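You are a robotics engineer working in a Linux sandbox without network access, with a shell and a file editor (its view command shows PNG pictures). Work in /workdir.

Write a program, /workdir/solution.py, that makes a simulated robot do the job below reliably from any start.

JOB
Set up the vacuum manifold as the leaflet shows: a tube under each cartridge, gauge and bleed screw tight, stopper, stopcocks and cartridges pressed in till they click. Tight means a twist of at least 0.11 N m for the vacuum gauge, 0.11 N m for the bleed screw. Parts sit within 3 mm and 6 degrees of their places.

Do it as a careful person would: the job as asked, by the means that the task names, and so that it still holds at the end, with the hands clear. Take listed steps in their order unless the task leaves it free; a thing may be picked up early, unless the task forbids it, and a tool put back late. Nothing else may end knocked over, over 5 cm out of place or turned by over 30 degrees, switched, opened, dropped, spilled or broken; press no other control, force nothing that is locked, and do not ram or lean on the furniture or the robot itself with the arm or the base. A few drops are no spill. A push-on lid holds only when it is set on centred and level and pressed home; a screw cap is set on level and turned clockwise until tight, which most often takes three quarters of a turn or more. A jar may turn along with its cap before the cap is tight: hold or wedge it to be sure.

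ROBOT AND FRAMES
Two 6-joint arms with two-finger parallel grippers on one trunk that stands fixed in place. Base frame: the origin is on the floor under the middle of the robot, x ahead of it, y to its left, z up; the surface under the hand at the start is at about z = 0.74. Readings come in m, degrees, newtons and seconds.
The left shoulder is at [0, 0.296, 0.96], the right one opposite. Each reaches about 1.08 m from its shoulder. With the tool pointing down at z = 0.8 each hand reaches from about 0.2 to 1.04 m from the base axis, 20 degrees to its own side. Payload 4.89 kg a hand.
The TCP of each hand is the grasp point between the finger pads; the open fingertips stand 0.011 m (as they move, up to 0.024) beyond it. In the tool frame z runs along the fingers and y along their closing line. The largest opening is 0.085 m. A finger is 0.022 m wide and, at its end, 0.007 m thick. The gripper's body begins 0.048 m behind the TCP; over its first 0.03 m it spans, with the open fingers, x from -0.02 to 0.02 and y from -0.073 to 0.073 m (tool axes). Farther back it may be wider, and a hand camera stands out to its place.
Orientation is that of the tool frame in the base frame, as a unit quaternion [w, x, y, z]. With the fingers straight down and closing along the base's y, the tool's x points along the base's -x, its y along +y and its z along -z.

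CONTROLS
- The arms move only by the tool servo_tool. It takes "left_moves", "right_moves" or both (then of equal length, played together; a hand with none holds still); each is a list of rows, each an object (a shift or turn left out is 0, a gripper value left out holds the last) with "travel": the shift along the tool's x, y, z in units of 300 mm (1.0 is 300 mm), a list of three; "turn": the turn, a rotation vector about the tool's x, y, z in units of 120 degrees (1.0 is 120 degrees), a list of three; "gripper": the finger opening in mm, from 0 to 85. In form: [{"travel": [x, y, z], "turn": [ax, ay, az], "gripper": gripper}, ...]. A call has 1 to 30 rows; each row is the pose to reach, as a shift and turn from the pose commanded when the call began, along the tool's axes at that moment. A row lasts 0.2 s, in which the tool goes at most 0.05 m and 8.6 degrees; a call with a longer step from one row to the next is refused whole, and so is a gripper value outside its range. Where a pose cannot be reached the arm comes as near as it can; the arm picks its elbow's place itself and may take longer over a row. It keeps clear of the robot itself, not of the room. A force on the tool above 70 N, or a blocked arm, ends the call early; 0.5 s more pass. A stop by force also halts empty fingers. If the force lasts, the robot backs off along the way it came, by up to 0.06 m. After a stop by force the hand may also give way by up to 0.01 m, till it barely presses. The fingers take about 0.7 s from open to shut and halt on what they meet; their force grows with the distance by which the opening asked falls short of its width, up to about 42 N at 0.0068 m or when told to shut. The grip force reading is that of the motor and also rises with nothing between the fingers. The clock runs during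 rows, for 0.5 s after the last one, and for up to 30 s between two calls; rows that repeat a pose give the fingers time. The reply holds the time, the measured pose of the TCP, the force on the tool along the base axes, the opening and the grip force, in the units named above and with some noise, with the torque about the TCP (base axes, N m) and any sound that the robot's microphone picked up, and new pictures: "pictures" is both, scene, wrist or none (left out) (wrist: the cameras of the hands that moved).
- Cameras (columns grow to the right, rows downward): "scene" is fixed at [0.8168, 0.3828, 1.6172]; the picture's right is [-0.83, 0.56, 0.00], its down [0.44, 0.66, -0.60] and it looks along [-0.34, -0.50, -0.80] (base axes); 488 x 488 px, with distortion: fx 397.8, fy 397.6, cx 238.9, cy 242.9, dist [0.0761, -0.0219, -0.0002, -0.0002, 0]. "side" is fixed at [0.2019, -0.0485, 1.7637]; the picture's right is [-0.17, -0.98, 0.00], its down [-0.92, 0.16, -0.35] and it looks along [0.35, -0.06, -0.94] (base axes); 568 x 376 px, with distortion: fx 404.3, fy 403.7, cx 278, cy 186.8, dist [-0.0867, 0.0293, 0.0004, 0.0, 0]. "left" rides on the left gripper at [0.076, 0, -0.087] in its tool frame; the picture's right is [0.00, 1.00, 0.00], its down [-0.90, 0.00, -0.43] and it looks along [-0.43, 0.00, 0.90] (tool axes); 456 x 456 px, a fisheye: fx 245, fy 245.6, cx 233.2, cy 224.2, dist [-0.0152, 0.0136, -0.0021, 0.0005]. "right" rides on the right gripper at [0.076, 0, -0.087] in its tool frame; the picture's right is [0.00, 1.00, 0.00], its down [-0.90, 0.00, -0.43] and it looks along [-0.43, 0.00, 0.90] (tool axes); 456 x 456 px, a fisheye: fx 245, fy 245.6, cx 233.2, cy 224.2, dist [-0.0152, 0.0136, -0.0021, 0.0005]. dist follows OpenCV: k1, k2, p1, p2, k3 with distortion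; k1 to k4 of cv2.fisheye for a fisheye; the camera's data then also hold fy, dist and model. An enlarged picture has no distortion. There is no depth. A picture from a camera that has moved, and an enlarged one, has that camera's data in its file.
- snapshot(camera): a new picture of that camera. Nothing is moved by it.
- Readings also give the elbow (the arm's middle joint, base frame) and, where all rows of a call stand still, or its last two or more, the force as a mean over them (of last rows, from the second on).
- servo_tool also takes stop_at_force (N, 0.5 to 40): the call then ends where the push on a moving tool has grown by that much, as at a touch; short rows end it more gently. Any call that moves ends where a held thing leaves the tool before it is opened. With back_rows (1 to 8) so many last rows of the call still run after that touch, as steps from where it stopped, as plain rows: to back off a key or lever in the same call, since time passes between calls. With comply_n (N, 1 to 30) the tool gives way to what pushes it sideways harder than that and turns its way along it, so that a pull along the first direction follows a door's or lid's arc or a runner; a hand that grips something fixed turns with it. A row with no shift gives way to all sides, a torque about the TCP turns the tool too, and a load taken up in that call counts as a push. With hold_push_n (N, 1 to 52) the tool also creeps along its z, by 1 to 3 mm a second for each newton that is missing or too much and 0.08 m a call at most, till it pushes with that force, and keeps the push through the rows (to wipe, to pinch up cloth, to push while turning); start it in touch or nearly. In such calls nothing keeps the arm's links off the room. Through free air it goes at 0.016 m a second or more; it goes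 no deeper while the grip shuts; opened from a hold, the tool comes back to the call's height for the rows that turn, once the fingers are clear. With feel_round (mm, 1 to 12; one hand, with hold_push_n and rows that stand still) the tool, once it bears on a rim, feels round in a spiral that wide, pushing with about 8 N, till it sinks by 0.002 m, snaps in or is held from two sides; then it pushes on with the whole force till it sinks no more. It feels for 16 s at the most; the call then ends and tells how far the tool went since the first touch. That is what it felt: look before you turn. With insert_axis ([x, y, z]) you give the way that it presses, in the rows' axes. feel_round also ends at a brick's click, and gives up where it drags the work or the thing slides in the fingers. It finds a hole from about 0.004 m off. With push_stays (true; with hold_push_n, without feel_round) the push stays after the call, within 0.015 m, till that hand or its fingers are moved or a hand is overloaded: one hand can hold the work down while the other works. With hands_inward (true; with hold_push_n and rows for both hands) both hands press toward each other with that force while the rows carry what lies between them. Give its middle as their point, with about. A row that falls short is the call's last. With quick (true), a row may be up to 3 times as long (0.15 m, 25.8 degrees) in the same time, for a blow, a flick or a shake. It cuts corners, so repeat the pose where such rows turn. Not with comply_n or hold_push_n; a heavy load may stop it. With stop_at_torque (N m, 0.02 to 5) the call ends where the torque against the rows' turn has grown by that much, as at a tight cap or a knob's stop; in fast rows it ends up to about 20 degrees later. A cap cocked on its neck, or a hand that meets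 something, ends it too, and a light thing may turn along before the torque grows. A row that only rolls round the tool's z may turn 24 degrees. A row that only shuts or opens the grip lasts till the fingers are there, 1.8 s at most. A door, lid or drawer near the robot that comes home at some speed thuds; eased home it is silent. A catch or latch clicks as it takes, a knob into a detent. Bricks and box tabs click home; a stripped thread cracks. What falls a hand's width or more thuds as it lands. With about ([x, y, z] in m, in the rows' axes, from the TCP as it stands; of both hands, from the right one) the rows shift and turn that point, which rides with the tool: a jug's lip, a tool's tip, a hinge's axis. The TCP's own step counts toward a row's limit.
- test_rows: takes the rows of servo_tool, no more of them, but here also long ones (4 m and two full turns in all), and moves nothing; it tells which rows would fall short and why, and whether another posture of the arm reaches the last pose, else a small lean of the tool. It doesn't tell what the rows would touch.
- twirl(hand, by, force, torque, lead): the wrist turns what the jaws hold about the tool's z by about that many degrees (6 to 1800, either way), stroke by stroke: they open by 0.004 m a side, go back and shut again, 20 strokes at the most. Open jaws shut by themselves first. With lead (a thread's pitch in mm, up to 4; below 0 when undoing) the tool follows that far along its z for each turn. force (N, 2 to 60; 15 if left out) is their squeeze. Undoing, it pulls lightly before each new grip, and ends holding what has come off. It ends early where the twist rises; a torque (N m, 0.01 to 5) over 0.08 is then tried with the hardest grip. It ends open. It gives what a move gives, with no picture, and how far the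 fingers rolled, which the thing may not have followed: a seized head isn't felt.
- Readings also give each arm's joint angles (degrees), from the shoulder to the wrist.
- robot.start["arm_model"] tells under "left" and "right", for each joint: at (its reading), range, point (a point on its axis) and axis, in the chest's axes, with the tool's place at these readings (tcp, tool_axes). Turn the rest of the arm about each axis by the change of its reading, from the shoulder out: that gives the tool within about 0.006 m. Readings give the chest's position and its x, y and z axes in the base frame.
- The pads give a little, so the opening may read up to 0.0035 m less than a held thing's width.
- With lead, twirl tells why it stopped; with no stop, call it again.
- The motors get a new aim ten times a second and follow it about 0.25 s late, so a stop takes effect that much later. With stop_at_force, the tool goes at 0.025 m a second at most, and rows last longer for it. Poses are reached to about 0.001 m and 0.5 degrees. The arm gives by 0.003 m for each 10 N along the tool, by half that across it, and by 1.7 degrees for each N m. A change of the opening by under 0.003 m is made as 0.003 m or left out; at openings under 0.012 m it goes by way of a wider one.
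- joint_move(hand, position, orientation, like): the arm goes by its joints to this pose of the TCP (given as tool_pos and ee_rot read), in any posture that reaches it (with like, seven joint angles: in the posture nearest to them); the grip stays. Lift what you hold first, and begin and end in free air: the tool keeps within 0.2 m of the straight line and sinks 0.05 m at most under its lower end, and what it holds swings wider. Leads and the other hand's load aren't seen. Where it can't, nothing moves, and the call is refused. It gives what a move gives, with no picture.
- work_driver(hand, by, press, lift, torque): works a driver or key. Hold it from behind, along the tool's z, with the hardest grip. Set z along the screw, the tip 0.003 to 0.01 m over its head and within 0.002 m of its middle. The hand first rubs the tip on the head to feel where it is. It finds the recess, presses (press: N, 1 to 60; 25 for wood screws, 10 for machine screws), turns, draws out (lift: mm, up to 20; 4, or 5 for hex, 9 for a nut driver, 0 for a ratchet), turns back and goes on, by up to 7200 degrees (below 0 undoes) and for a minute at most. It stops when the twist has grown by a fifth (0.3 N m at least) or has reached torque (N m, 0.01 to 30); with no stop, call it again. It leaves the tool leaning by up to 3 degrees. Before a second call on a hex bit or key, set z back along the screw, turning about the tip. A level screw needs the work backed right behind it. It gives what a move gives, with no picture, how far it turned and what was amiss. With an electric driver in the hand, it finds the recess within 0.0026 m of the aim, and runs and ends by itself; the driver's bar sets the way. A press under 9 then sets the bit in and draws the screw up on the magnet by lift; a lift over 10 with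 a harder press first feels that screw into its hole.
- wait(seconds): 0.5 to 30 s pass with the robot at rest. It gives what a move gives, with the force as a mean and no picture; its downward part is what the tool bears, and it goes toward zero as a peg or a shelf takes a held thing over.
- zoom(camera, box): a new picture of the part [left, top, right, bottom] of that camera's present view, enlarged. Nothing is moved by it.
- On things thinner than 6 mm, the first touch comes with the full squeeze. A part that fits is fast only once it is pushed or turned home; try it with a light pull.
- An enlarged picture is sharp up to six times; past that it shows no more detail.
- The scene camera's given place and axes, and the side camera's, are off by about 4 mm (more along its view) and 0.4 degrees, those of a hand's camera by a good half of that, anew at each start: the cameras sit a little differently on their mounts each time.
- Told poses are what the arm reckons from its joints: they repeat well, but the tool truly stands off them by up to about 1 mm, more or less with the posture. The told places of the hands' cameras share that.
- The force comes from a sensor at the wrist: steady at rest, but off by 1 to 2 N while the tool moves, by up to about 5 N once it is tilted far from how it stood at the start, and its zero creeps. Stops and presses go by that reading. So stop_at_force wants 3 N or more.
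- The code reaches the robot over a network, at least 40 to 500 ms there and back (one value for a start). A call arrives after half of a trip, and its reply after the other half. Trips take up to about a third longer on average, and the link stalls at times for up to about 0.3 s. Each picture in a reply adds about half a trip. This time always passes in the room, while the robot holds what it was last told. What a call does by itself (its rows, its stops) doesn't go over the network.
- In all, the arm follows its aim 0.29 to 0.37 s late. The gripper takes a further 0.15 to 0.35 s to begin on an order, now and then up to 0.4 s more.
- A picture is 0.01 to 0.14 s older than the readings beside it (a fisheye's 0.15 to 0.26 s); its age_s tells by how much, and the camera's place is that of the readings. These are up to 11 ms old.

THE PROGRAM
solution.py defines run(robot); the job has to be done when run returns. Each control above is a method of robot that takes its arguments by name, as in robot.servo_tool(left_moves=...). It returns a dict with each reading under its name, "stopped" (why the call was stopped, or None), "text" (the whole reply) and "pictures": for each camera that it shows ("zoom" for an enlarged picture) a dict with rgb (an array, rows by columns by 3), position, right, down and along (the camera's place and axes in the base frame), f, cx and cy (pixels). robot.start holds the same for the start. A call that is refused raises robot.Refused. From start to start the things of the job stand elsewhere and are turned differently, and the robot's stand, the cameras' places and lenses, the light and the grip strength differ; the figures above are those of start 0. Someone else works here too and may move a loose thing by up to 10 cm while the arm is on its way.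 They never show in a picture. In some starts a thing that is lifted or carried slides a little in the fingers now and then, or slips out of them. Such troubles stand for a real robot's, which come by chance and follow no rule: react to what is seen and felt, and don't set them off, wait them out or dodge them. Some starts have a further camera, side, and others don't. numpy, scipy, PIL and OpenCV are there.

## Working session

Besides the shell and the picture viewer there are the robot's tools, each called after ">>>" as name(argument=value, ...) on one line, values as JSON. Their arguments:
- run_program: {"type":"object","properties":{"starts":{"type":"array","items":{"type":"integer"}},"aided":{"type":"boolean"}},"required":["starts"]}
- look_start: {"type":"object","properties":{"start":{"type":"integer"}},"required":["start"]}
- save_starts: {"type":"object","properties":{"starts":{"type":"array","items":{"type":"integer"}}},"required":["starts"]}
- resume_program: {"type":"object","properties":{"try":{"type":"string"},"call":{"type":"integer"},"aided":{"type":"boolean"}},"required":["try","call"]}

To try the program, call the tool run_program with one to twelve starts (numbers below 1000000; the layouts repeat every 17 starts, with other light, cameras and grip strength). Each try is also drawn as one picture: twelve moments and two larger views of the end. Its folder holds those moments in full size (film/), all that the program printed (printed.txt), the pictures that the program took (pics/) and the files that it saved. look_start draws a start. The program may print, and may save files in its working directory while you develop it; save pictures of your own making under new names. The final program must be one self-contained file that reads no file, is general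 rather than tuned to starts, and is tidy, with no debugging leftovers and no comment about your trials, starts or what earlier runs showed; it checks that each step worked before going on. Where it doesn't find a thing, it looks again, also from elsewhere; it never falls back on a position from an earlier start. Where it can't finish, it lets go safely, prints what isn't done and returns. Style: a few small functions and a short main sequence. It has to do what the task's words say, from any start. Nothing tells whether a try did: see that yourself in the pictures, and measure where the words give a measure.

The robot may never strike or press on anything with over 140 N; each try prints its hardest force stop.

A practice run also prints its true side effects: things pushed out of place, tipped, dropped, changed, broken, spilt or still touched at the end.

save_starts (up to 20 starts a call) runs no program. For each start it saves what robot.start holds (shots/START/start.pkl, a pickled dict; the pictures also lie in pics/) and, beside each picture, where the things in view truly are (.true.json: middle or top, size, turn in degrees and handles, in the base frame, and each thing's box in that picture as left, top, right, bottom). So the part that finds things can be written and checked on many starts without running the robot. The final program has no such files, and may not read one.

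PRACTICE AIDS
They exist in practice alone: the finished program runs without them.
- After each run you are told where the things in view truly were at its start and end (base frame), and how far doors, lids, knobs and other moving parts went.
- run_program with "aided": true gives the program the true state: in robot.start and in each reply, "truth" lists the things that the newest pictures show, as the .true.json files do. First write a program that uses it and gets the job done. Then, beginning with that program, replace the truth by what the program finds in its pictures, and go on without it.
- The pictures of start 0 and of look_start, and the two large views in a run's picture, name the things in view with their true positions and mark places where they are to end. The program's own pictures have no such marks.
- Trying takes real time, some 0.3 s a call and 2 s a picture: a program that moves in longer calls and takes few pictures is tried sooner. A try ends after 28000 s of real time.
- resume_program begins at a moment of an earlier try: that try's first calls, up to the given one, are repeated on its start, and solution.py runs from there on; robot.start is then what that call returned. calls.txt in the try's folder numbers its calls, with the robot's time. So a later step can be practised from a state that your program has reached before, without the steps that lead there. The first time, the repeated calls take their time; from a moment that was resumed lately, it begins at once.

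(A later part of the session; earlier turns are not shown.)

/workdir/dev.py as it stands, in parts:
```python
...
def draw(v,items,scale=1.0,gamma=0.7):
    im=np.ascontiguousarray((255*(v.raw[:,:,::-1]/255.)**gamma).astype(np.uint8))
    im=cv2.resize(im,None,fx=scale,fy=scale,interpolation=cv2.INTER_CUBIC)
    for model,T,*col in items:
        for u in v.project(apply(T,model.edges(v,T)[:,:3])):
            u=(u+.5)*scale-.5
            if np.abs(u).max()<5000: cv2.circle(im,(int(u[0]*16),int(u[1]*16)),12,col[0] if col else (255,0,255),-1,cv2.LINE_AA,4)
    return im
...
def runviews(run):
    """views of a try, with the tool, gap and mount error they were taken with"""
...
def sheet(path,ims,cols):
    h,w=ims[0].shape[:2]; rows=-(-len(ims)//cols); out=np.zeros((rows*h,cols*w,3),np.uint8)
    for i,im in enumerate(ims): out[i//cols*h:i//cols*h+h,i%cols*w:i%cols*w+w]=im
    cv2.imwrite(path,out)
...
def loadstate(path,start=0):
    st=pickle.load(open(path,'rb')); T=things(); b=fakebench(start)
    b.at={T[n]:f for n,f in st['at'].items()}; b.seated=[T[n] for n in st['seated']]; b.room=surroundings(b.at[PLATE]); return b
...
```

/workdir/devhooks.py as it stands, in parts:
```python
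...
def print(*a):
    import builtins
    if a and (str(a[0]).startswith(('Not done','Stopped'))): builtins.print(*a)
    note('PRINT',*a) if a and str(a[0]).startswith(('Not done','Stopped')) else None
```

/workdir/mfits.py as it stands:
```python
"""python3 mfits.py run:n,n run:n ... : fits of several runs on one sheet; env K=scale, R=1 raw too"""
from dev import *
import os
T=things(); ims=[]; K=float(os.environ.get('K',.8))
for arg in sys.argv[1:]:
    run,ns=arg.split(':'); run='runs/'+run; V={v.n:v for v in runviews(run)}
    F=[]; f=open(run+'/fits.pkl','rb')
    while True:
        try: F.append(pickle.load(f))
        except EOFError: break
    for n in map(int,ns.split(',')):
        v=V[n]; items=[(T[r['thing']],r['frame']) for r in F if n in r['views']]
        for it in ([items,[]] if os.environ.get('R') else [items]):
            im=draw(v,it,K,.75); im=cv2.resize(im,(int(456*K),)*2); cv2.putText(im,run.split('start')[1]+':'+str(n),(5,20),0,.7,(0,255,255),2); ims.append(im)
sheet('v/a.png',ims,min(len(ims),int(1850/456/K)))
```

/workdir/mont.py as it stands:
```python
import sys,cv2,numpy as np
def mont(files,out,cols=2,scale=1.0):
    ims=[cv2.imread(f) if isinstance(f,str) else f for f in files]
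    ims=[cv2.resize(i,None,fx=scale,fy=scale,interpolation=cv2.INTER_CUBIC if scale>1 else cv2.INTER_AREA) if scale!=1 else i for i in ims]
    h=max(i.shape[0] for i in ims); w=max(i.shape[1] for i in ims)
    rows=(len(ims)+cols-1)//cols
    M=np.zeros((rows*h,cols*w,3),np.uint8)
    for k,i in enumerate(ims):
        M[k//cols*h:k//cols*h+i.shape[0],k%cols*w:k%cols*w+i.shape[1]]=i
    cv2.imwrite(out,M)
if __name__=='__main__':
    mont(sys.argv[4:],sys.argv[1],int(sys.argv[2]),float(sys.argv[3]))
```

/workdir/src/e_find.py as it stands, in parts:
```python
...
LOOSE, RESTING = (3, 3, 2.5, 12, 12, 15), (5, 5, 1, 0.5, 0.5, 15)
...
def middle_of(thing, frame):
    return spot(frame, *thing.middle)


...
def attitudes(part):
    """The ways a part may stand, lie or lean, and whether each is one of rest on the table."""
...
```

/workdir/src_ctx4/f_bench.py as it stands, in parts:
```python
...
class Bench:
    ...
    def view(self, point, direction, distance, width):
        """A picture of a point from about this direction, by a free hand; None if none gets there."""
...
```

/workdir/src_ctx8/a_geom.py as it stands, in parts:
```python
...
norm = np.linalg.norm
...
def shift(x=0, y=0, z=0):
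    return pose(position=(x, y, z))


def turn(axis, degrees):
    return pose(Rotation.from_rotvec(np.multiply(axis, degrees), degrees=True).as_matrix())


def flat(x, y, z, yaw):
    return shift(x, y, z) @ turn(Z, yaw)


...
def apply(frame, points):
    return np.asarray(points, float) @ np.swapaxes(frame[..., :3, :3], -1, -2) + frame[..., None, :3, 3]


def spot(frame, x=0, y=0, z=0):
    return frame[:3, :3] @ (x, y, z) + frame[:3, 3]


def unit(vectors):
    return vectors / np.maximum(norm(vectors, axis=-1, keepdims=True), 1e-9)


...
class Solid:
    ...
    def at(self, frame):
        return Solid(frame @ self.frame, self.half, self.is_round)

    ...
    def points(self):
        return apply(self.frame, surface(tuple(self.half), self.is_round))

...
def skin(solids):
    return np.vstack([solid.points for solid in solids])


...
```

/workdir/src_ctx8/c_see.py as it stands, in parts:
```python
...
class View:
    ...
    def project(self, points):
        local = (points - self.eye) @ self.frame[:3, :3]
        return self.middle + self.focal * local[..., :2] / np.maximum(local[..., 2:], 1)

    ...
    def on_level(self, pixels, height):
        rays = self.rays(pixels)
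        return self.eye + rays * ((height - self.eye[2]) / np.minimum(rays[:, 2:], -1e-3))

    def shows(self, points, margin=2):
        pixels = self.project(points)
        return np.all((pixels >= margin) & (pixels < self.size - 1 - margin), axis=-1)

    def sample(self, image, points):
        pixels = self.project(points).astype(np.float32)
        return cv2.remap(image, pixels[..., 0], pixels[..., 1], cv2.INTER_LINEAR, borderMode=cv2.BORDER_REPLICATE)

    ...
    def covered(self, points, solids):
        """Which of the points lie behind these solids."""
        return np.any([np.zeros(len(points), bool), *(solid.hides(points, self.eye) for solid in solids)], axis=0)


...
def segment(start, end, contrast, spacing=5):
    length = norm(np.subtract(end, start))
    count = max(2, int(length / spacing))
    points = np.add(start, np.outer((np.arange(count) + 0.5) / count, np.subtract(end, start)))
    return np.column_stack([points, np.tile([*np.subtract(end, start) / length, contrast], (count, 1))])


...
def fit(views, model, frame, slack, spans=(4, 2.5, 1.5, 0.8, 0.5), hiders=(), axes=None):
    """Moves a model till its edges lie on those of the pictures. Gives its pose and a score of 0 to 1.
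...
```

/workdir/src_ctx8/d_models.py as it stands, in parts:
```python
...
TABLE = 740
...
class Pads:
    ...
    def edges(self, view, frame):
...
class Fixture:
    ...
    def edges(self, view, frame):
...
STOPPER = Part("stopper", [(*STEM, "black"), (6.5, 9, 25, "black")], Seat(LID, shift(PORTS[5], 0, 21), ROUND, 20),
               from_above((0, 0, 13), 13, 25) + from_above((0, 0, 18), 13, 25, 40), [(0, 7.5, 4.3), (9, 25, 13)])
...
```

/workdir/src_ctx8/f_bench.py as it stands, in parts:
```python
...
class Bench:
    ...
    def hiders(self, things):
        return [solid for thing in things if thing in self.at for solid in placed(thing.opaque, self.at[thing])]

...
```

View /workdir/v/a.png

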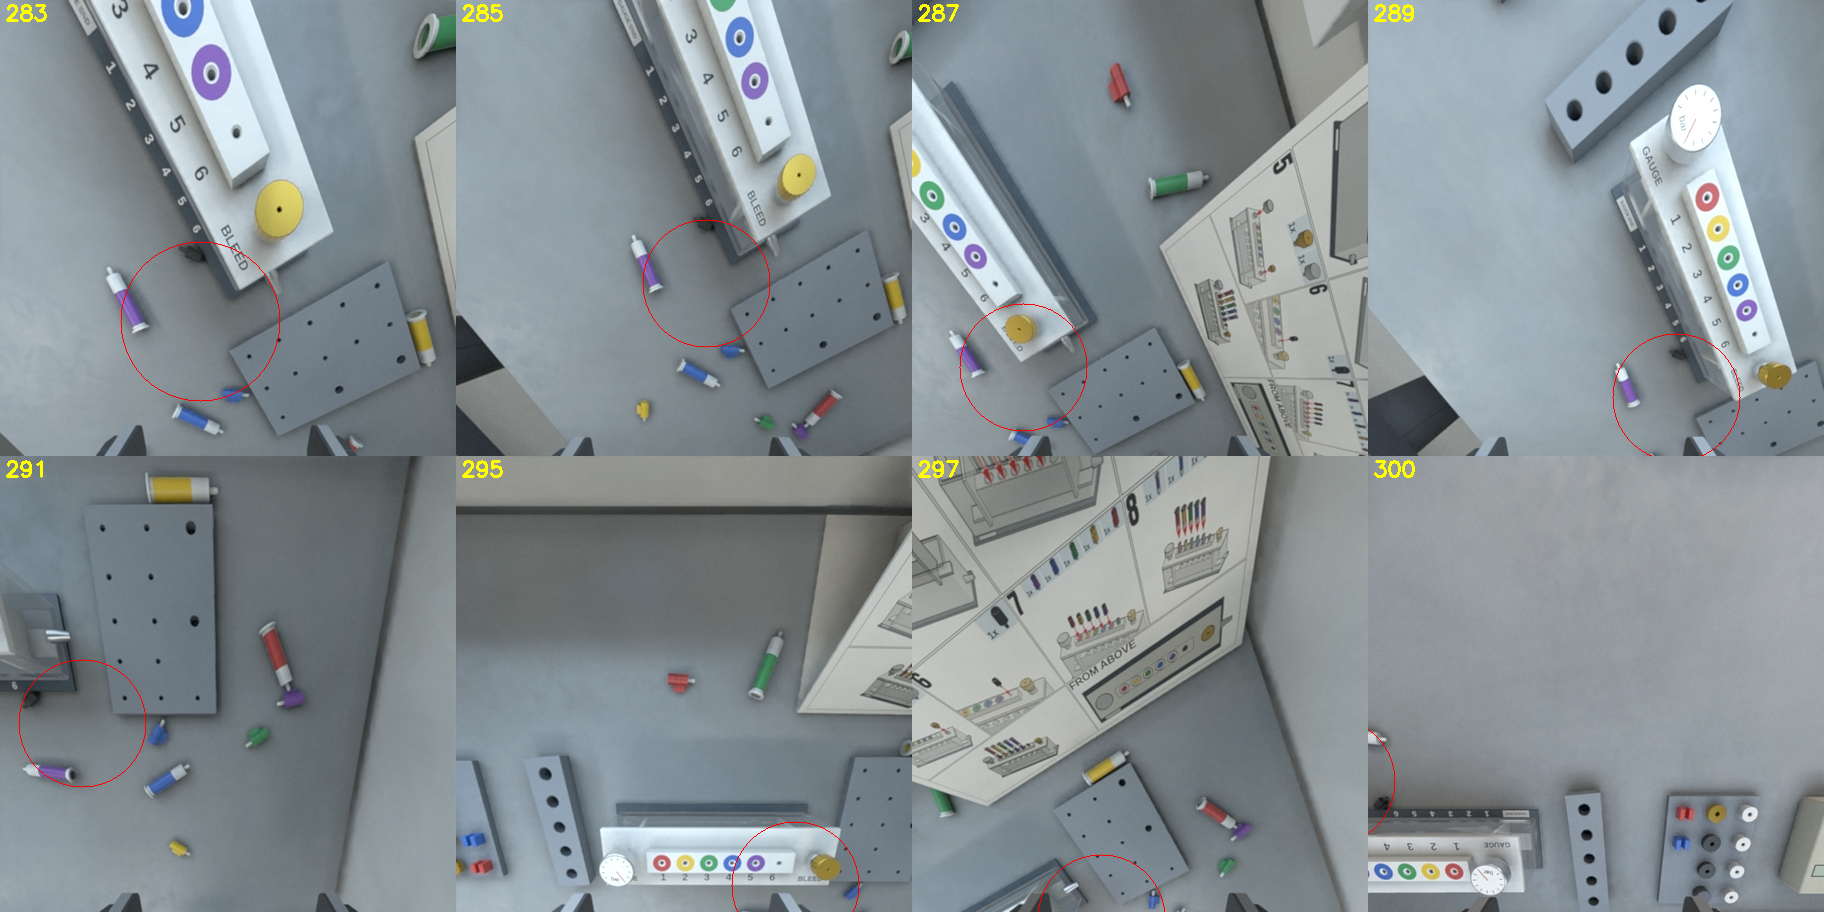

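```bash
cd /workdir && N=1 ./lg 030_start33 "===== stopper" 30 170; N=1 ./lg 030_start34 "===== stopper" 24 170; grep -h "measure stopper" runs/02[3-9]*/log.txt runs/030*/log.txt | awk '{print $4}' | sort | tr '\n' ' '; echo; for s in 33 34; do grep -n "measure stopper" -B4 runs/030_start$s/log.txt | grep "zoom\|measure" | cut -c1-70 | sed -E 's/^[0-9]+[-:]//' | tr '\n' ' ' | sed 's/zoom . f=[0-9]*//g'; echo; done
```

```text
## ===== stopper call 240 t 725.20
## plan stopper right pass w 4.30 less 0 room 19.71 (504.1 -222.3 765.1 -175.8 180.0)
## measure stopper 0.48 43 (561.8 -256.8 746.6 -38.9 90.0) was (507.6 -222.1 746.5 -10.2 90.0)
## measure stopper 0.59 4 (560.9 -252.3 744.8 176.1 85.0) was (561.8 -256.8 746.6 -38.9 90.0)
## measure stopper 0.57 43 (561.4 -249.8 747.4 171.1 88.0) was (560.9 -252.3 744.8 176.1 85.0)
## measure stopper 0.52 43 (548.4 -263.9 746.8 125.8 90.0) was (561.4 -249.8 747.4 171.1 88.0)
## measure stopper 0.55 43 (552.2 -263.8 746.8 76.6 90.0) was (548.4 -263.9 746.8 125.8 90.0)
## measure stopper 0.59 43 (561.7 -250.4 746.5 -175.6 90.0) was (552.2 -263.8 746.8 76.6 90.0)
## measure stopper 0.53 43 (561.5 -249.4 746.8 134.4 90.0) was (561.7 -250.4 746.5 -175.6 90.0)
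## TROUBLE no grasp reaches the stopper
## measure stopper 0.52 43 (553.5 -263.8 746.7 -123.7 90.0) was (561.5 -249.4 746.8 134.4 90.0)
## measure stopper 0.54 4 (557.3 -263.9 747.6 -120.5 90.0) was (553.5 -263.8 746.7 -123.7 90.0)
## measure stopper 0.46 43 (558.4 -263.6 748.3 89.7 86.7) was (557.3 -263.9 747.6 -120.5 90.0)
## measure stopper 0.51 43 (559.2 -263.8 747.6 89.5 86.7) was (558.4 -263.6 748.3 89.7 86.7)
## measure stopper 0.51 43 (559.6 -263.7 747.3 89.8 86.7) was (559.2 -263.8 747.6 89.5 86.7)
## measure stopper 0.52 4 (560.1 -264.1 748.3 -24.4 90.2) was (559.6 -263.7 747.3 89.8 86.7)
## measure stopper 0.53 43 (556.4 -264.1 746.8 22.9 90.0) was (560.1 -264.1 748.3 -24.4 90.2)
## TROUBLE no grasp reaches the stopper
## measure stopper 0.58 4 (555.9 -264.2 747.6 19.4 90.0) was (556.4 -264.1 746.8 22.9 90.0)
## measure stopper 0.51 43 (557.2 -263.9 748.1 19.4 90.0) was (555.9 -264.2 747.6 19.4 90.0)
## measure stopper 0.51 43 (556.6 -264.1 747.8 19.3 90.0) was (557.2 -263.9 748.1 19.4 90.0)
## measure stopper 0.53 4 (557.9 -264.2 746.7 19.4 90.0) was (556.6 -264.1 747.8 19.3 90.0)
## measure stopper 0.46 43 (558.1 -263.4 747.2 89.1 86.6) was (557.9 -264.2 746.7 19.4 90.0)
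## measure stopper 0.53 4 (559.9 -264.0 746.9 63.4 89.3) was (558.1 -263.4 747.2 89.1 86.6)
## measure stopper 0.53 4 (560.0 -264.0 747.6 63.1 89.3) was (559.9 -264.0 746.9 63.4 89.3)
## TROUBLE no grasp reaches the stopper
## measure stopper 0.50 43 (560.6 -263.8 748.0 63.7 89.3) was (560.0 -264.0 747.6 63.1 89.3)
## measure stopper 0.54 4 (560.1 -264.2 747.5 63.3 89.3) was (560.6 -263.8 748.0 63.7 89.3)
## measure stopper 0.52 43 (560.0 -263.8 747.6 80.6 87.8) was (560.1 -264.2 747.5 63.3 89.3)
## measure stopper 0.51 43 (559.8 -263.9 747.1 80.4 87.8) was (560.0 -263.8 747.6 80.6 87.8)
## ===== stopper call 215 t 636.30
## plan stopper right pass w 4.30 less 0 room 11.79 (496.4 -339.8 765.2 100.6 180.0)
## measure stopper 0.61 4 (495.8 -333.4 747.2 -82.4 90.0) was (495.8 -336.4 746.5 -82.2 90.0)
## plan stopper right pass w 4.30 less 0 room 12.33 (496.4 -336.8 765.9 100.4 180.0)
## TROUBLE the stopper slipped from the fingers
## plan stopper right pass w 4.30 less 0 room 5.02 (438.3 -317.2 765.2 172.5 180.0)
## measure stopper 0.70 4 (442.3 -318.5 747.0 171.8 92.9) was (441.8 -317.6 746.5 -4.4 90.0)
## plan stopper right pass w 4.30 less 0 room 4.04 (439.8 -318.1 765.8 171.2 177.1)
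## TROUBLE the fingers did not close on the stopper
## plan stopper right pass w 4.30 less 0 room 28.79 (455.5 -225.6 765.2 169.3 180.0)
## measure stopper 0.64 4 (459.2 -224.5 747.5 168.1 93.9) was (458.9 -226.3 746.5 -171.8 90.0)
## plan stopper right pass w 4.30 less 0 room 28.52 (457.0 -224.0 766.3 167.7 176.1)
## offered stopper 0.64 0.64 d[-2.5 0.3 0.1 | -4.4 0.1 0.0] gap 4.40
## carrier lid 0.82 (616.6 -15.2 829.6 -91.8 0.0) d[0.6 1.0 -0.6 | -0.0 -0.0 -0.3] rivals 0.72 0.68
## held stopper 0.52 0.59 d[0.1 -2.4 -4.3 | -3.6 0.2 -0.1] gap 12.70
## touch stopper 4.60
## felt stopper -2.90 d[-1.7 0.1 2.8 | 0.3 -0.4 0.3]
## pressed stopper 18 -3.40 False
## pressed stopper 26 -6.90 True
## seated stopper 0.78 d[-0.4 -0.5 -0.3 | 0.1 -0.0 0.0]
## ===== red stopcock call 275 t 757.70
## plan red stopcock right pass w 20 less 0 room 4.10 (751.9 -330.9 765.1 162.5 180.0)
## measure red stopcock 0.63 4 (767.8 -330.7 746.5 -108.0 90.0) was (769.1 -332.8 746.5 -107.5 90.0)
## plan red stopcock right pass w 20 less 0 room 2.64 (750.6 -328.7 765.0 162.0 180.0)
0.00 0.00 0.00 0.11 0.12 0.13 0.14 0.15 0.16 0.19 0.20 0.27 0.28 0.29 0.31 0.31 0.34 0.34 0.35 0.36 0.37 0.37 0.38 0.40 0.40 0.44 0.44 0.44 0.46 0.46 0.47 0.47 0.48 0.49 0.50 0.50 0.51 0.51 0.51 0.51 0.51 0.51 0.51 0.52 0.52 0.52 0.52 0.52 0.53 0.53 0.53 0.53 0.53 0.53 0.54 0.54 0.54 0.54 0.55 0.55 0.56 0.57 0.57 0.57 0.57 0.58 0.59 0.59 0.59 0.60 0.60 0.60 0.60 0.61 0.61 0.61 0.61 0.62 0.62 0.63 0.63 0.63 0.64 0.64 0.64 0.64 0.64 0.64 0.64 0.65 0.65 0.65 0.65 0.65 0.65 0.66 0.66 0.66 0.66 0.66 0.66 0.67 0.67 0.68 0.68 0.68 0.68 0.69 0.69 0.69 0.69 0.69 0.69 0.69 0.69 0.69 0.69 0.69 0.70 0.70 0.70 0.70 0.71 0.71 0.71 0.72 0.72 0.73 0.74 0.75 0.76 0.79 0.79 0.79 0.79 0.79 0.79 0.80 0.80 0.81 
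242  244  ## measure stopper 0.48 43 (561.8 -256.8 746.6 yaw -38.9 tilt 90.0 246  248  ## measure stopper 0.59 4 (560.9 -252.3 744.8 yaw 176.1 tilt 85.0) 250  252  ## measure stopper 0.57 43 (561.4 -249.8 747.4 yaw 171.1 tilt 88.0 254  256  ## measure stopper 0.52 43 (548.4 -263.9 746.8 yaw 125.8 tilt 90.0 258  260  ## measure stopper 0.55 43 (552.2 -263.8 746.8 yaw 76.6 tilt 90.0) 262  264  ## measure stopper 0.59 43 (561.7 -250.4 746.5 yaw -175.6 tilt 90. 266  268  ## measure stopper 0.53 43 (561.5 -249.4 746.8 yaw 134.4 tilt 90.0 270  272  ## measure stopper 0.52 43 (553.5 -263.8 746.7 yaw -123.7 tilt 90. 274  276  ## measure stopper 0.54 4 (557.3 -263.9 747.6 yaw -120.5 tilt 90.0 278  280  ## measure stopper 0.46 43 (558.4 -263.6 748.3 yaw 89.7 tilt 86.7) 282  284  ## measure stopper 0.51 43 (559.2 -263.8 747.6 yaw 89.5 tilt 86.7) 286  288  ## measure stopper 0.51 43 (559.6 -263.7 747.3 yaw 89.8 tilt 86.7) 290  292  ## measure stopper 0.52 4 (560.1 -264.1 748.3 yaw -24.4 tilt 90.2) 294  296  ## measure stopper 0.53 43 (556.4 -264.1 746.8 yaw 22.9 tilt 90.0) 298  300  ## measure stopper 0.58 4 (555.9 -264.2 747.6 yaw 19.4 tilt 90.0)  302  304  ## measure stopper 0.51 43 (557.2 -263.9 748.1 yaw 19.4 tilt 90.0) 306  308  ## measure stopper 0.51 43 (556.6 -264.1 747.8 yaw 19.3 tilt 90.0) 310  312  ## measure stopper 0.53 4 (557.9 -264.2 746.7 yaw 19.4 tilt 90.0)  314  316  ## measure stopper 0.46 43 (558.1 -263.4 747.2 yaw 89.1 tilt 86.6) 318  320  ## measure stopper 0.53 4 (559.9 -264.0 746.9 yaw 63.4 tilt 89.3)  322  324  ## measure stopper 0.53 4 (560.0 -264.0 747.6 yaw 63.1 tilt 89.3)  326  328  ## measure stopper 0.50 43 (560.6 -263.8 748.0 yaw 63.7 tilt 89.3) 330  332  ## measure stopper 0.54 4 (560.1 -264.2 747.5 yaw 63.3 tilt 89.3)  334  336  ## measure stopper 0.52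 43 (560.0 -263.8 747.6 yaw 80.6 tilt 87.8) 338  340  ## measure stopper 0.51 43 (559.8 -263.9 747.1 yaw 80.4 tilt 87.8) 342  344  ## measure stopper 0.52 43 (559.7 -263.9 746.4 yaw 81.0 tilt 87.8) 346  348  ## measure stopper 0.54 4 (559.9 -264.0 746.6 yaw 80.4 tilt 87.8)  350  352  ## measure stopper 0.51 43 (559.3 -264.0 747.1 yaw 66.0 tilt 90.0) 354  356  ## measure stopper 0.53 4 (560.6 -264.1 748.2 yaw 66.8 tilt 90.0)  358  360  ## measure stopper 0.51 43 (561.0 -264.0 748.4 yaw 66.9 tilt 90.0) 362  364  ## measure stopper 0.44 43 (556.7 -264.2 746.8 yaw 121.7 tilt 90.0 368  370  ## measure stopper 0.67 4 (457.3 -283.3 747.0 yaw -170.8 tilt 93.4 
217  219  ## measure stopper 0.61 4 (495.8 -333.4 747.2 yaw -82.4 tilt 90.0) 229  231  ## measure stopper 0.70 4 (442.3 -318.5 747.0 yaw 171.8 tilt 92.9) 241  243  ## measure stopper 0.64 4 (459.2 -224.5 747.5 yaw 168.1 tilt 93.9) 
```

```bash
cd /workdir && K=0.66 python3 mfits.py 030_start33:242,244,246,250,262,298,368 030_start34:217,229,231,241 030_start36:324,340,377,410,431 && N= ./cx 030_start34 "did not close" 8 1 | cut -c1-170
```

```text
## measure stopper 0.70 4 (442.3 -318.5 747.0 171.8 92.9) was (441.8 -317.6 746.5 -4.4 90.0)
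## plan stopper right pass w 4.30 less 0 room 4.04 (439.8 -318.1 765.8 171.2 177.1)
232 669.5s r n5 -> (442.2 -318.8 810.9 171.4 176.9) gap 14.3 F[ 0.6 -0.2 -0.1] 
233 671.9s r n8 saf=8 -> (440.2 -318.2 774.0 171.4 176.9) gap 14.3 F[ 0.4 -0.4 0.4] 
234 674.0s r n7 saf=6 -> (439.2 -318.2 765.6 171.4 176.9) gap 14.3 F[ 0.4 -0.1 0.1] 
235 675.5s r n2 -> (439.2 -318.2 765.7 171.4 176.9) gap 0.0 F[ 0.4 0.2 -0.1] 
236 677.0s r n2 -> (439.2 -318.2 765.7 171.4 176.9) gap 14.0 F[0.4 0.2 0. ] 
237 678.5s r n4 -> (441.9 -318.3 810.7 170.9 177.4) gap 14.0 F[ 0.2 -0.6 0.3] 
## TROUBLE the fingers did not close on the stopper
238 680.4s r n6 -> (523.7 -320.9 948.7 180.0 176.1) gap 85.3 F[ 0.5 -0.5 -0.2] 
--
```

View /workdir/v/a.png

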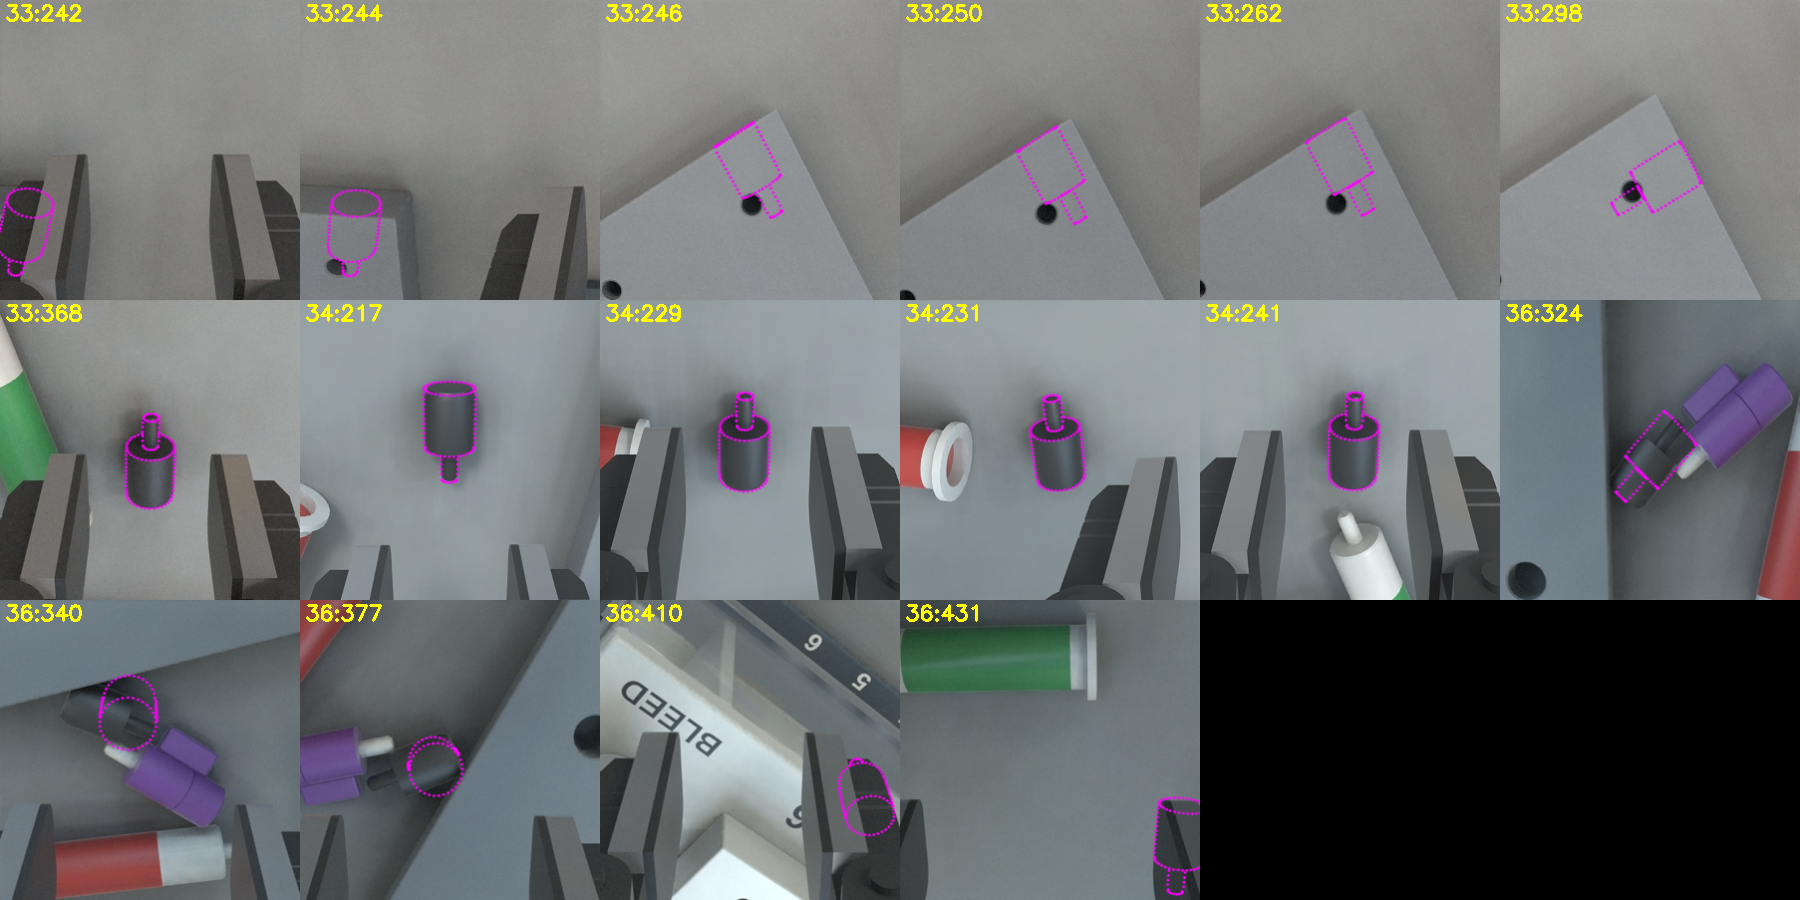

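```bash
cd /workdir && cat > t_stop.py <<'EOF'
from dev import *
import re
def outline(points,contrast,spacing):
    return np.vstack([segment(a,b,contrast,spacing) for a,b in zip(points,points[1:]+points[:1])])
half=[(2.15,0),(2.15,9),(6.5,9),(6.5,25)]
SIGN=int(sys.argv[1]) if len(sys.argv)>1 else 1
STOPPER.marks=outline([(0,y,z) for y,z in half]+[(0,-y,z) for y,z in half[::-1]],SIGN,1)
def mask(view,solids,grow=1):
    m=np.zeros(view.size[::-1],np.uint8)
    for s in solids:
        if view.shows(s.points,-300).all(): cv2.fillConvexPoly(m,cv2.convexHull(np.int32(view.project(s.points))),1)
    return m
def search2(view, model, frames, cell=1.5, hiders=()):
    height = spot(frames[0], *model.middle)[2]
    corners = view.on_level(np.array([(0, 0), (1, 0), (0, 1), (1, 1)]) * view.size, height)[:, :2]
    low = np.maximum(corners.min(0), view.eye[:2] - 400)
    shape = [fft.next_fast_len(int(n)) for n in (np.minimum(corners.max(0), view.eye[:2] + 400) - low) / cell + 1]
    grid = np.dstack([*(np.indices(shape) * cell + low[:, None, None]), np.full(shape, height)])
    flatten = cv2.GaussianBlur(np.log(view.sample(view.rgb, grid) + 25).mean(2), (0, 0), 0.7)
    slope = np.gradient(flatten, axis=0) + 1j * np.gradient(flatten, axis=1)
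    free=view.shows(grid, 4)&~view.covered(grid.reshape(-1,3),hiders).reshape(shape)
    field = fft.fft2(slope / (np.abs(slope) + 0.04) * free)
    found = []
    for frame in frames:
        marks = np.vstack([model.middle, model.marks[:, :3]])
        places = view.on_level(view.project(apply(frame, marks)), height)[:, :2]
        cells = np.rint((places[1:] - places[0]) / cell).astype(int) % shape
        stamp = np.zeros(shape, np.complex64)
        np.add.at(stamp, tuple(cells.T), model.marks[:, 3:6] @ frame[:2, :3].T @ (1j, -1) * model.marks[:, 6])
        scores = fft.ifft2(field * fft.fft2(stamp).conj()).real
        middle = spot(frame, *model.middle)
        peak = view.on_level(view.project(grid[np.unravel_index(scores.argmax(), shape)]), middle[2])[0]
        found.append((scores.max()/len(model.marks), shift(*peak - middle) @ frame))
    return sorted(found, key=lambda item: -item[0])
def lying(view,hiders,cell):
    mid=view.on_level(view.middle,TABLE+6.5)[0]
    out=[]
    for s,f in search2(view,STOPPER,[flat(*mid,yaw)@turn(Y,90)@shift(z=-12.5) for yaw in range(0,360,10)],cell,hiders):
        if all(norm(middle_of(STOPPER,f)-middle_of(STOPPER,g))>15 for _,g in out): out.append((s,f))
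    return out
if __name__=='__main__':
  for arg in sys.argv[2:]:
    run,ns=arg.split(':'); run='runs/'+run; V={v.n:v for v in runviews(run)}; ims=[]
    b=loadstate(run+'/state_stopper.pkl')
    for n in map(int,ns.split(',')):
        v=V[n]; t=time.time()
        hid=v.hand_solids+b.room+b.hiders(t for t in b.at if t is not STOPPER)
        r=lying(v,hid,1.0)
        print(run,n,'%.1fs'%(time.time()-t),' | '.join('%.2f (%.0f %.0f)'%(s,*middle_of(STOPPER,f)[:2]) for s,f in r[:4]))
        im=draw(v,[(STOPPER,f,c) for (s,f),c in zip(r,[(255,0,255),(0,255,255),(255,255,0)])],.8,.75); ims.append(im)
    globals().setdefault('ALL',[]).extend(ims)
  sheet('v/a.png',ALL,5)
EOF
python3 t_stop.py 1 030_start25:283,285,289,291,300 030_start36:278,308,324,340,377; python3 t_stop.py -1 030_start25:283,285 030_start36:278,308
```

```text
runs/030_start25 283 11.0s 0.53 (672 15) | 0.49 (658 -132) | 0.49 (673 -40) | 0.48 (671 -15)
runs/030_start25 285 14.7s 0.50 (742 -189) | 0.49 (705 -190) | 0.49 (670 14) | 0.47 (656 -132)
runs/030_start25 289 14.0s 0.47 (658 -131) | 0.46 (667 -44) | 0.46 (667 -92) | 0.46 (671 16)
runs/030_start25 291 11.0s 0.51 (705 -193) | 0.51 (657 -136) | 0.46 (738 -193) | 0.43 (673 -481)
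runs/030_start25 300 11.0s 0.49 (667 -43) | 0.48 (667 -64) | 0.46 (656 -125) | 0.46 (671 47)
runs/030_start36 278 0.2s 0.45 (768 -444) | 0.38 (770 -428) | 0.38 (750 -455) | 0.33 (744 -472)
runs/030_start36 308 0.3s 0.39 (719 -472) | 0.38 (723 -439) | 0.34 (707 -433)
runs/030_start36 324 0.2s 0.38 (724 -431) | 0.36 (725 -448) | 0.36 (697 -432) | 0.36 (710 -440)
runs/030_start36 340 0.3s 0.38 (727 -442) | 0.36 (722 -473) | 0.36 (710 -441)
runs/030_start36 377 0.3s 0.39 (695 -432) | 0.38 (722 -431) | 0.37 (711 -442)
runs/030_start25 283 10.7s 0.38 (670 65) | 0.38 (692 -182) | 0.36 (719 -195) | 0.34 (661 -112)
runs/030_start25 285 14.1s 0.52 (668 66) | 0.44 (723 -198) | 0.36 (564 -329) | 0.34 (678 28)
runs/030_start36 278 0.2s 0.36 (739 -451) | 0.32 (784 -459) | 0.31 (749 -438) | 0.27 (779 -436)
runs/030_start36 308 0.3s 0.50 (723 -457) | 0.28 (707 -455) | 0.27 (725 -485) | 0.27 (731 -438)
```

```bash
cd /workdir && python3 t_stop.py 1 030_start36:278,283,308,324,340,377 030_start34:217,229 030_start33:368,370
```

```text
runs/030_start36 278 0.2s 0.45 (768 -444) | 0.38 (770 -428) | 0.38 (750 -455) | 0.33 (744 -472)
runs/030_start36 283 0.3s 0.50 (770 -433) | 0.33 (790 -472)
runs/030_start36 308 0.3s 0.39 (719 -472) | 0.38 (723 -439) | 0.34 (707 -433)
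runs/030_start36 324 0.2s 0.38 (724 -431) | 0.36 (725 -448) | 0.36 (697 -432) | 0.36 (710 -440)
runs/030_start36 340 0.3s 0.38 (727 -442) | 0.36 (722 -473) | 0.36 (710 -441)
runs/030_start36 377 0.3s 0.39 (695 -432) | 0.38 (722 -431) | 0.37 (711 -442)
runs/030_start34 217 0.2s 0.62 (493 -321)
runs/030_start34 229 0.2s 0.53 (454 -322)
runs/030_start33 368 0.2s 0.55 (471 -282)
runs/030_start33 370 0.2s 0.54 (468 -282)
```

View /workdir/v/a.png

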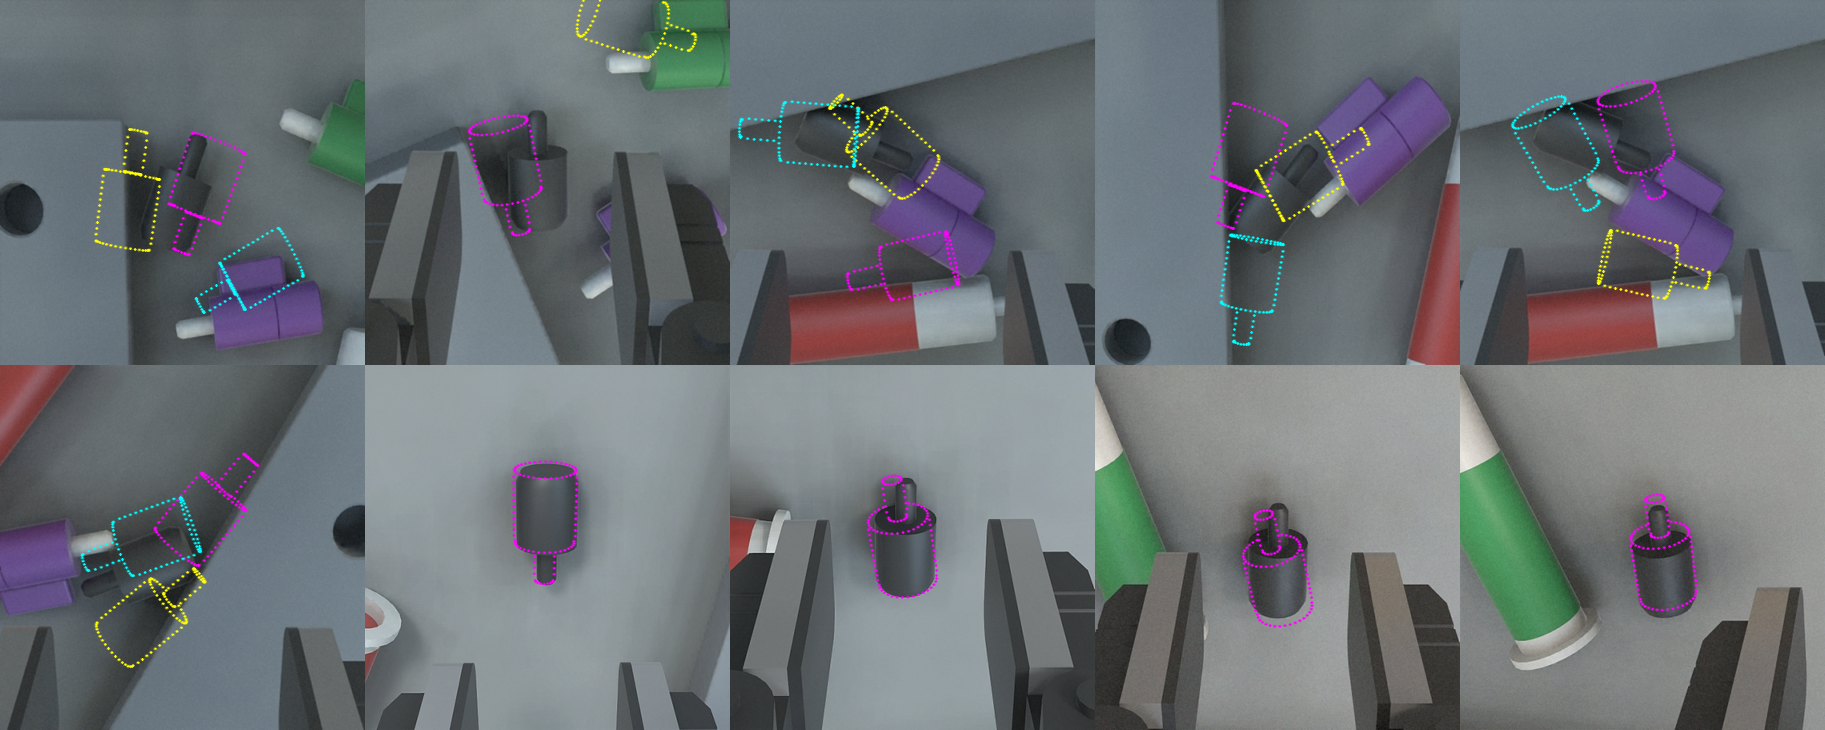

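```bash
cd /workdir && cat > t_stop2.py <<'EOF'
from dev import *
def edge_field(view,scale,hiders=()):
    img=cv2.resize(np.log(view.rgb+25),None,fx=scale,fy=scale,interpolation=cv2.INTER_AREA)
    img=cv2.GaussianBlur(img,(0,0),0.7)-cv2.GaussianBlur(img,(0,0),HP)
    g=(np.gradient(img,axis=1)+1j*np.gradient(img,axis=0))**2
    g=g.mean(2)
    return g/(np.abs(g)+KK**2)
HP=3; KK=0.006; PX=3
def outline_search(view,part,frames,reach):
    "each frame slid over the picture"
    centre=middle_of(part,frames[0])
    scale=min(1,PX*norm(centre-view.eye)/view.focal)
    field=edge_field(view,scale)
    field=cv2.GaussianBlur(np.float32(np.dstack([field.real,field.imag])),(0,0),1.0)
    out=[]
    for frame in frames:
        e=part.edges(view,frame); p=apply(frame,e[:,:3]); u=view.project(p)*scale; d=view.project(p+0.1*e[:,3:6]@frame[:3,:3].T)*scale-u
        w=-(unit(d)@(1,1j))**2
        corner=np.floor(u.min(0)).astype(int); c=np.rint(u-corner).astype(int)
        t=np.zeros((*(c.max(0)+1)[::-1],2),np.float32); np.add.at(t,(c[:,1],c[:,0]),np.column_stack([w.real,w.imag])/len(w))
        r=cv2.matchTemplate(field,t,cv2.TM_CCORR)
        yy,xx=np.indices(r.shape); r[np.hypot(xx-corner[0],yy-corner[1])>reach*view.focal/norm(centre-view.eye)*scale]=-1
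        _,m,_,place=cv2.minMaxLoc(r)
        mid=middle_of(part,frame)
        out.append((m,shift(*view.on_level(view.project(mid)+(place-corner)/scale,mid[2])[0]-mid)@frame))
    return sorted(out,key=lambda i:-i[0])
def rests(part,point):
    for spin,at_rest in attitudes(part):
        if at_rest:
            f=spin@shift(*-part.middle); yield shift(point[0],point[1],TABLE-apply(f,skin(part.solids))[:,2].min())@f
if __name__=='__main__':
  ALL=[]
  for arg in sys.argv[1:]:
    run,ns=arg.split(':'); run='runs/'+run; V={v.n:v for v in runviews(run)}; ims=[]
    for n in map(int,ns.split(',')):
        v=V[n]; t=time.time()
        r=outline_search(v,STOPPER,list(rests(STOPPER,v.on_level(v.middle,746)[0])),22)
        t1=time.time()-t
        F=[(m,*fit([v],STOPPER,f,RESTING,(2.5,1.5,.8,.5),axes=shift(*middle_of(STOPPER,f)))) for m,f in r[:10]]
        print(run,n,'%.1fs'%t1,' '.join('%.2f/%.2f'%(m,s) for m,f,s in F))
        F.sort(key=lambda i:-i[2])
        ALL.append(draw(v,[(STOPPER,F[0][1])],.8,.75))
  sheet('v/a.png',ALL,5)
EOF
python3 t_stop2.py 030_start36:278,283,308,324,340,377,357,410 030_start34:217,229 030_start33:368,370,246,298 030_start25:277
```

```text
runs/030_start36 278 0.2s -1.00/0.21 -1.00/0.20 -1.00/0.34 -1.00/0.29 -1.00/0.25 -1.00/0.25 -1.00/0.22 -1.00/0.21 -1.00/0.22 -1.00/0.23
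runs/030_start36 283 0.1s 0.45/0.58 0.45/0.41 0.35/0.48 0.35/0.48 0.32/0.57 0.31/0.49 0.29/0.57 0.27/0.57 0.27/0.34 0.27/0.57
runs/030_start36 308 0.1s 0.43/0.64 0.36/0.30 0.36/0.60 0.35/0.64 0.32/0.35 0.28/0.61 0.27/0.60 0.25/0.31 0.25/0.50 0.24/0.34
runs/030_start36 324 0.2s -1.00/0.19 -1.00/0.18 -1.00/0.19 -1.00/0.18 -1.00/0.18 -1.00/0.17 -1.00/0.18 -1.00/0.18 -1.00/0.19 -1.00/0.19
runs/030_start36 340 0.1s 0.43/0.64 0.37/0.30 0.37/0.60 0.34/0.64 0.32/0.32 0.30/0.44 0.28/0.59 0.26/0.34 0.26/0.37 0.25/0.28
runs/030_start36 377 0.1s 0.41/0.65 0.35/0.28 0.34/0.29 0.33/0.23 0.32/0.54 0.30/0.64 0.30/0.51 0.30/0.22 0.29/0.43 0.29/0.32
runs/030_start36 357 0.1s 0.42/0.40 0.41/0.37 0.35/0.36 0.30/0.37 0.29/0.39 0.28/0.29 0.25/0.37 0.24/0.33 0.23/0.43 0.23/0.31
runs/030_start36 410 0.3s 0.30/0.39 0.29/0.30 0.28/0.38 0.26/0.40 0.24/0.39 0.22/0.39 0.21/0.24 0.20/0.38 0.20/0.33 0.19/0.30
runs/030_start34 217 0.1s 0.55/0.66 0.44/0.66 0.42/0.66 0.42/0.40 0.40/0.38 0.37/0.43 0.33/0.26 0.32/0.34 0.32/0.30 0.30/0.38
runs/030_start34 229 0.1s 0.56/0.64 0.56/0.43 0.48/0.63 0.46/0.40 0.44/0.42 0.40/0.39 0.40/0.38 0.34/0.63 0.33/0.58 0.32/0.58
runs/030_start33 368 0.1s 0.54/0.65 0.52/0.47 0.41/0.40 0.37/0.65 0.36/0.65 0.25/0.35 0.24/0.49 0.22/0.50 0.21/0.45 0.20/0.27
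runs/030_start33 370 0.1s 0.06/0.22 0.06/0.18 0.06/0.20 0.05/0.19 0.05/0.20 0.04/0.18 0.04/0.18 0.04/0.18 0.03/0.20 0.03/0.19
runs/030_start33 246 0.2s -1.00/0.21 -1.00/0.22 -1.00/0.22 -1.00/0.21 -1.00/0.19 -1.00/0.21 -1.00/0.21 -1.00/0.19 -1.00/0.22 -1.00/0.21
runs/030_start33 298 0.2s -1.00/0.20 -1.00/0.21 -1.00/0.24 -1.00/0.22 -1.00/0.20 -1.00/0.21 -1.00/0.21 -1.00/0.22 -1.00/0.20 -1.00/0.19
runs/030_start25 277 0.1s 0.07/0.11 0.06/0.12 0.06/0.16 0.05/0.15 0.05/0.11 0.04/0.10 0.04/0.11 0.04/0.11 0.04/0.11 0.04/0.11
```

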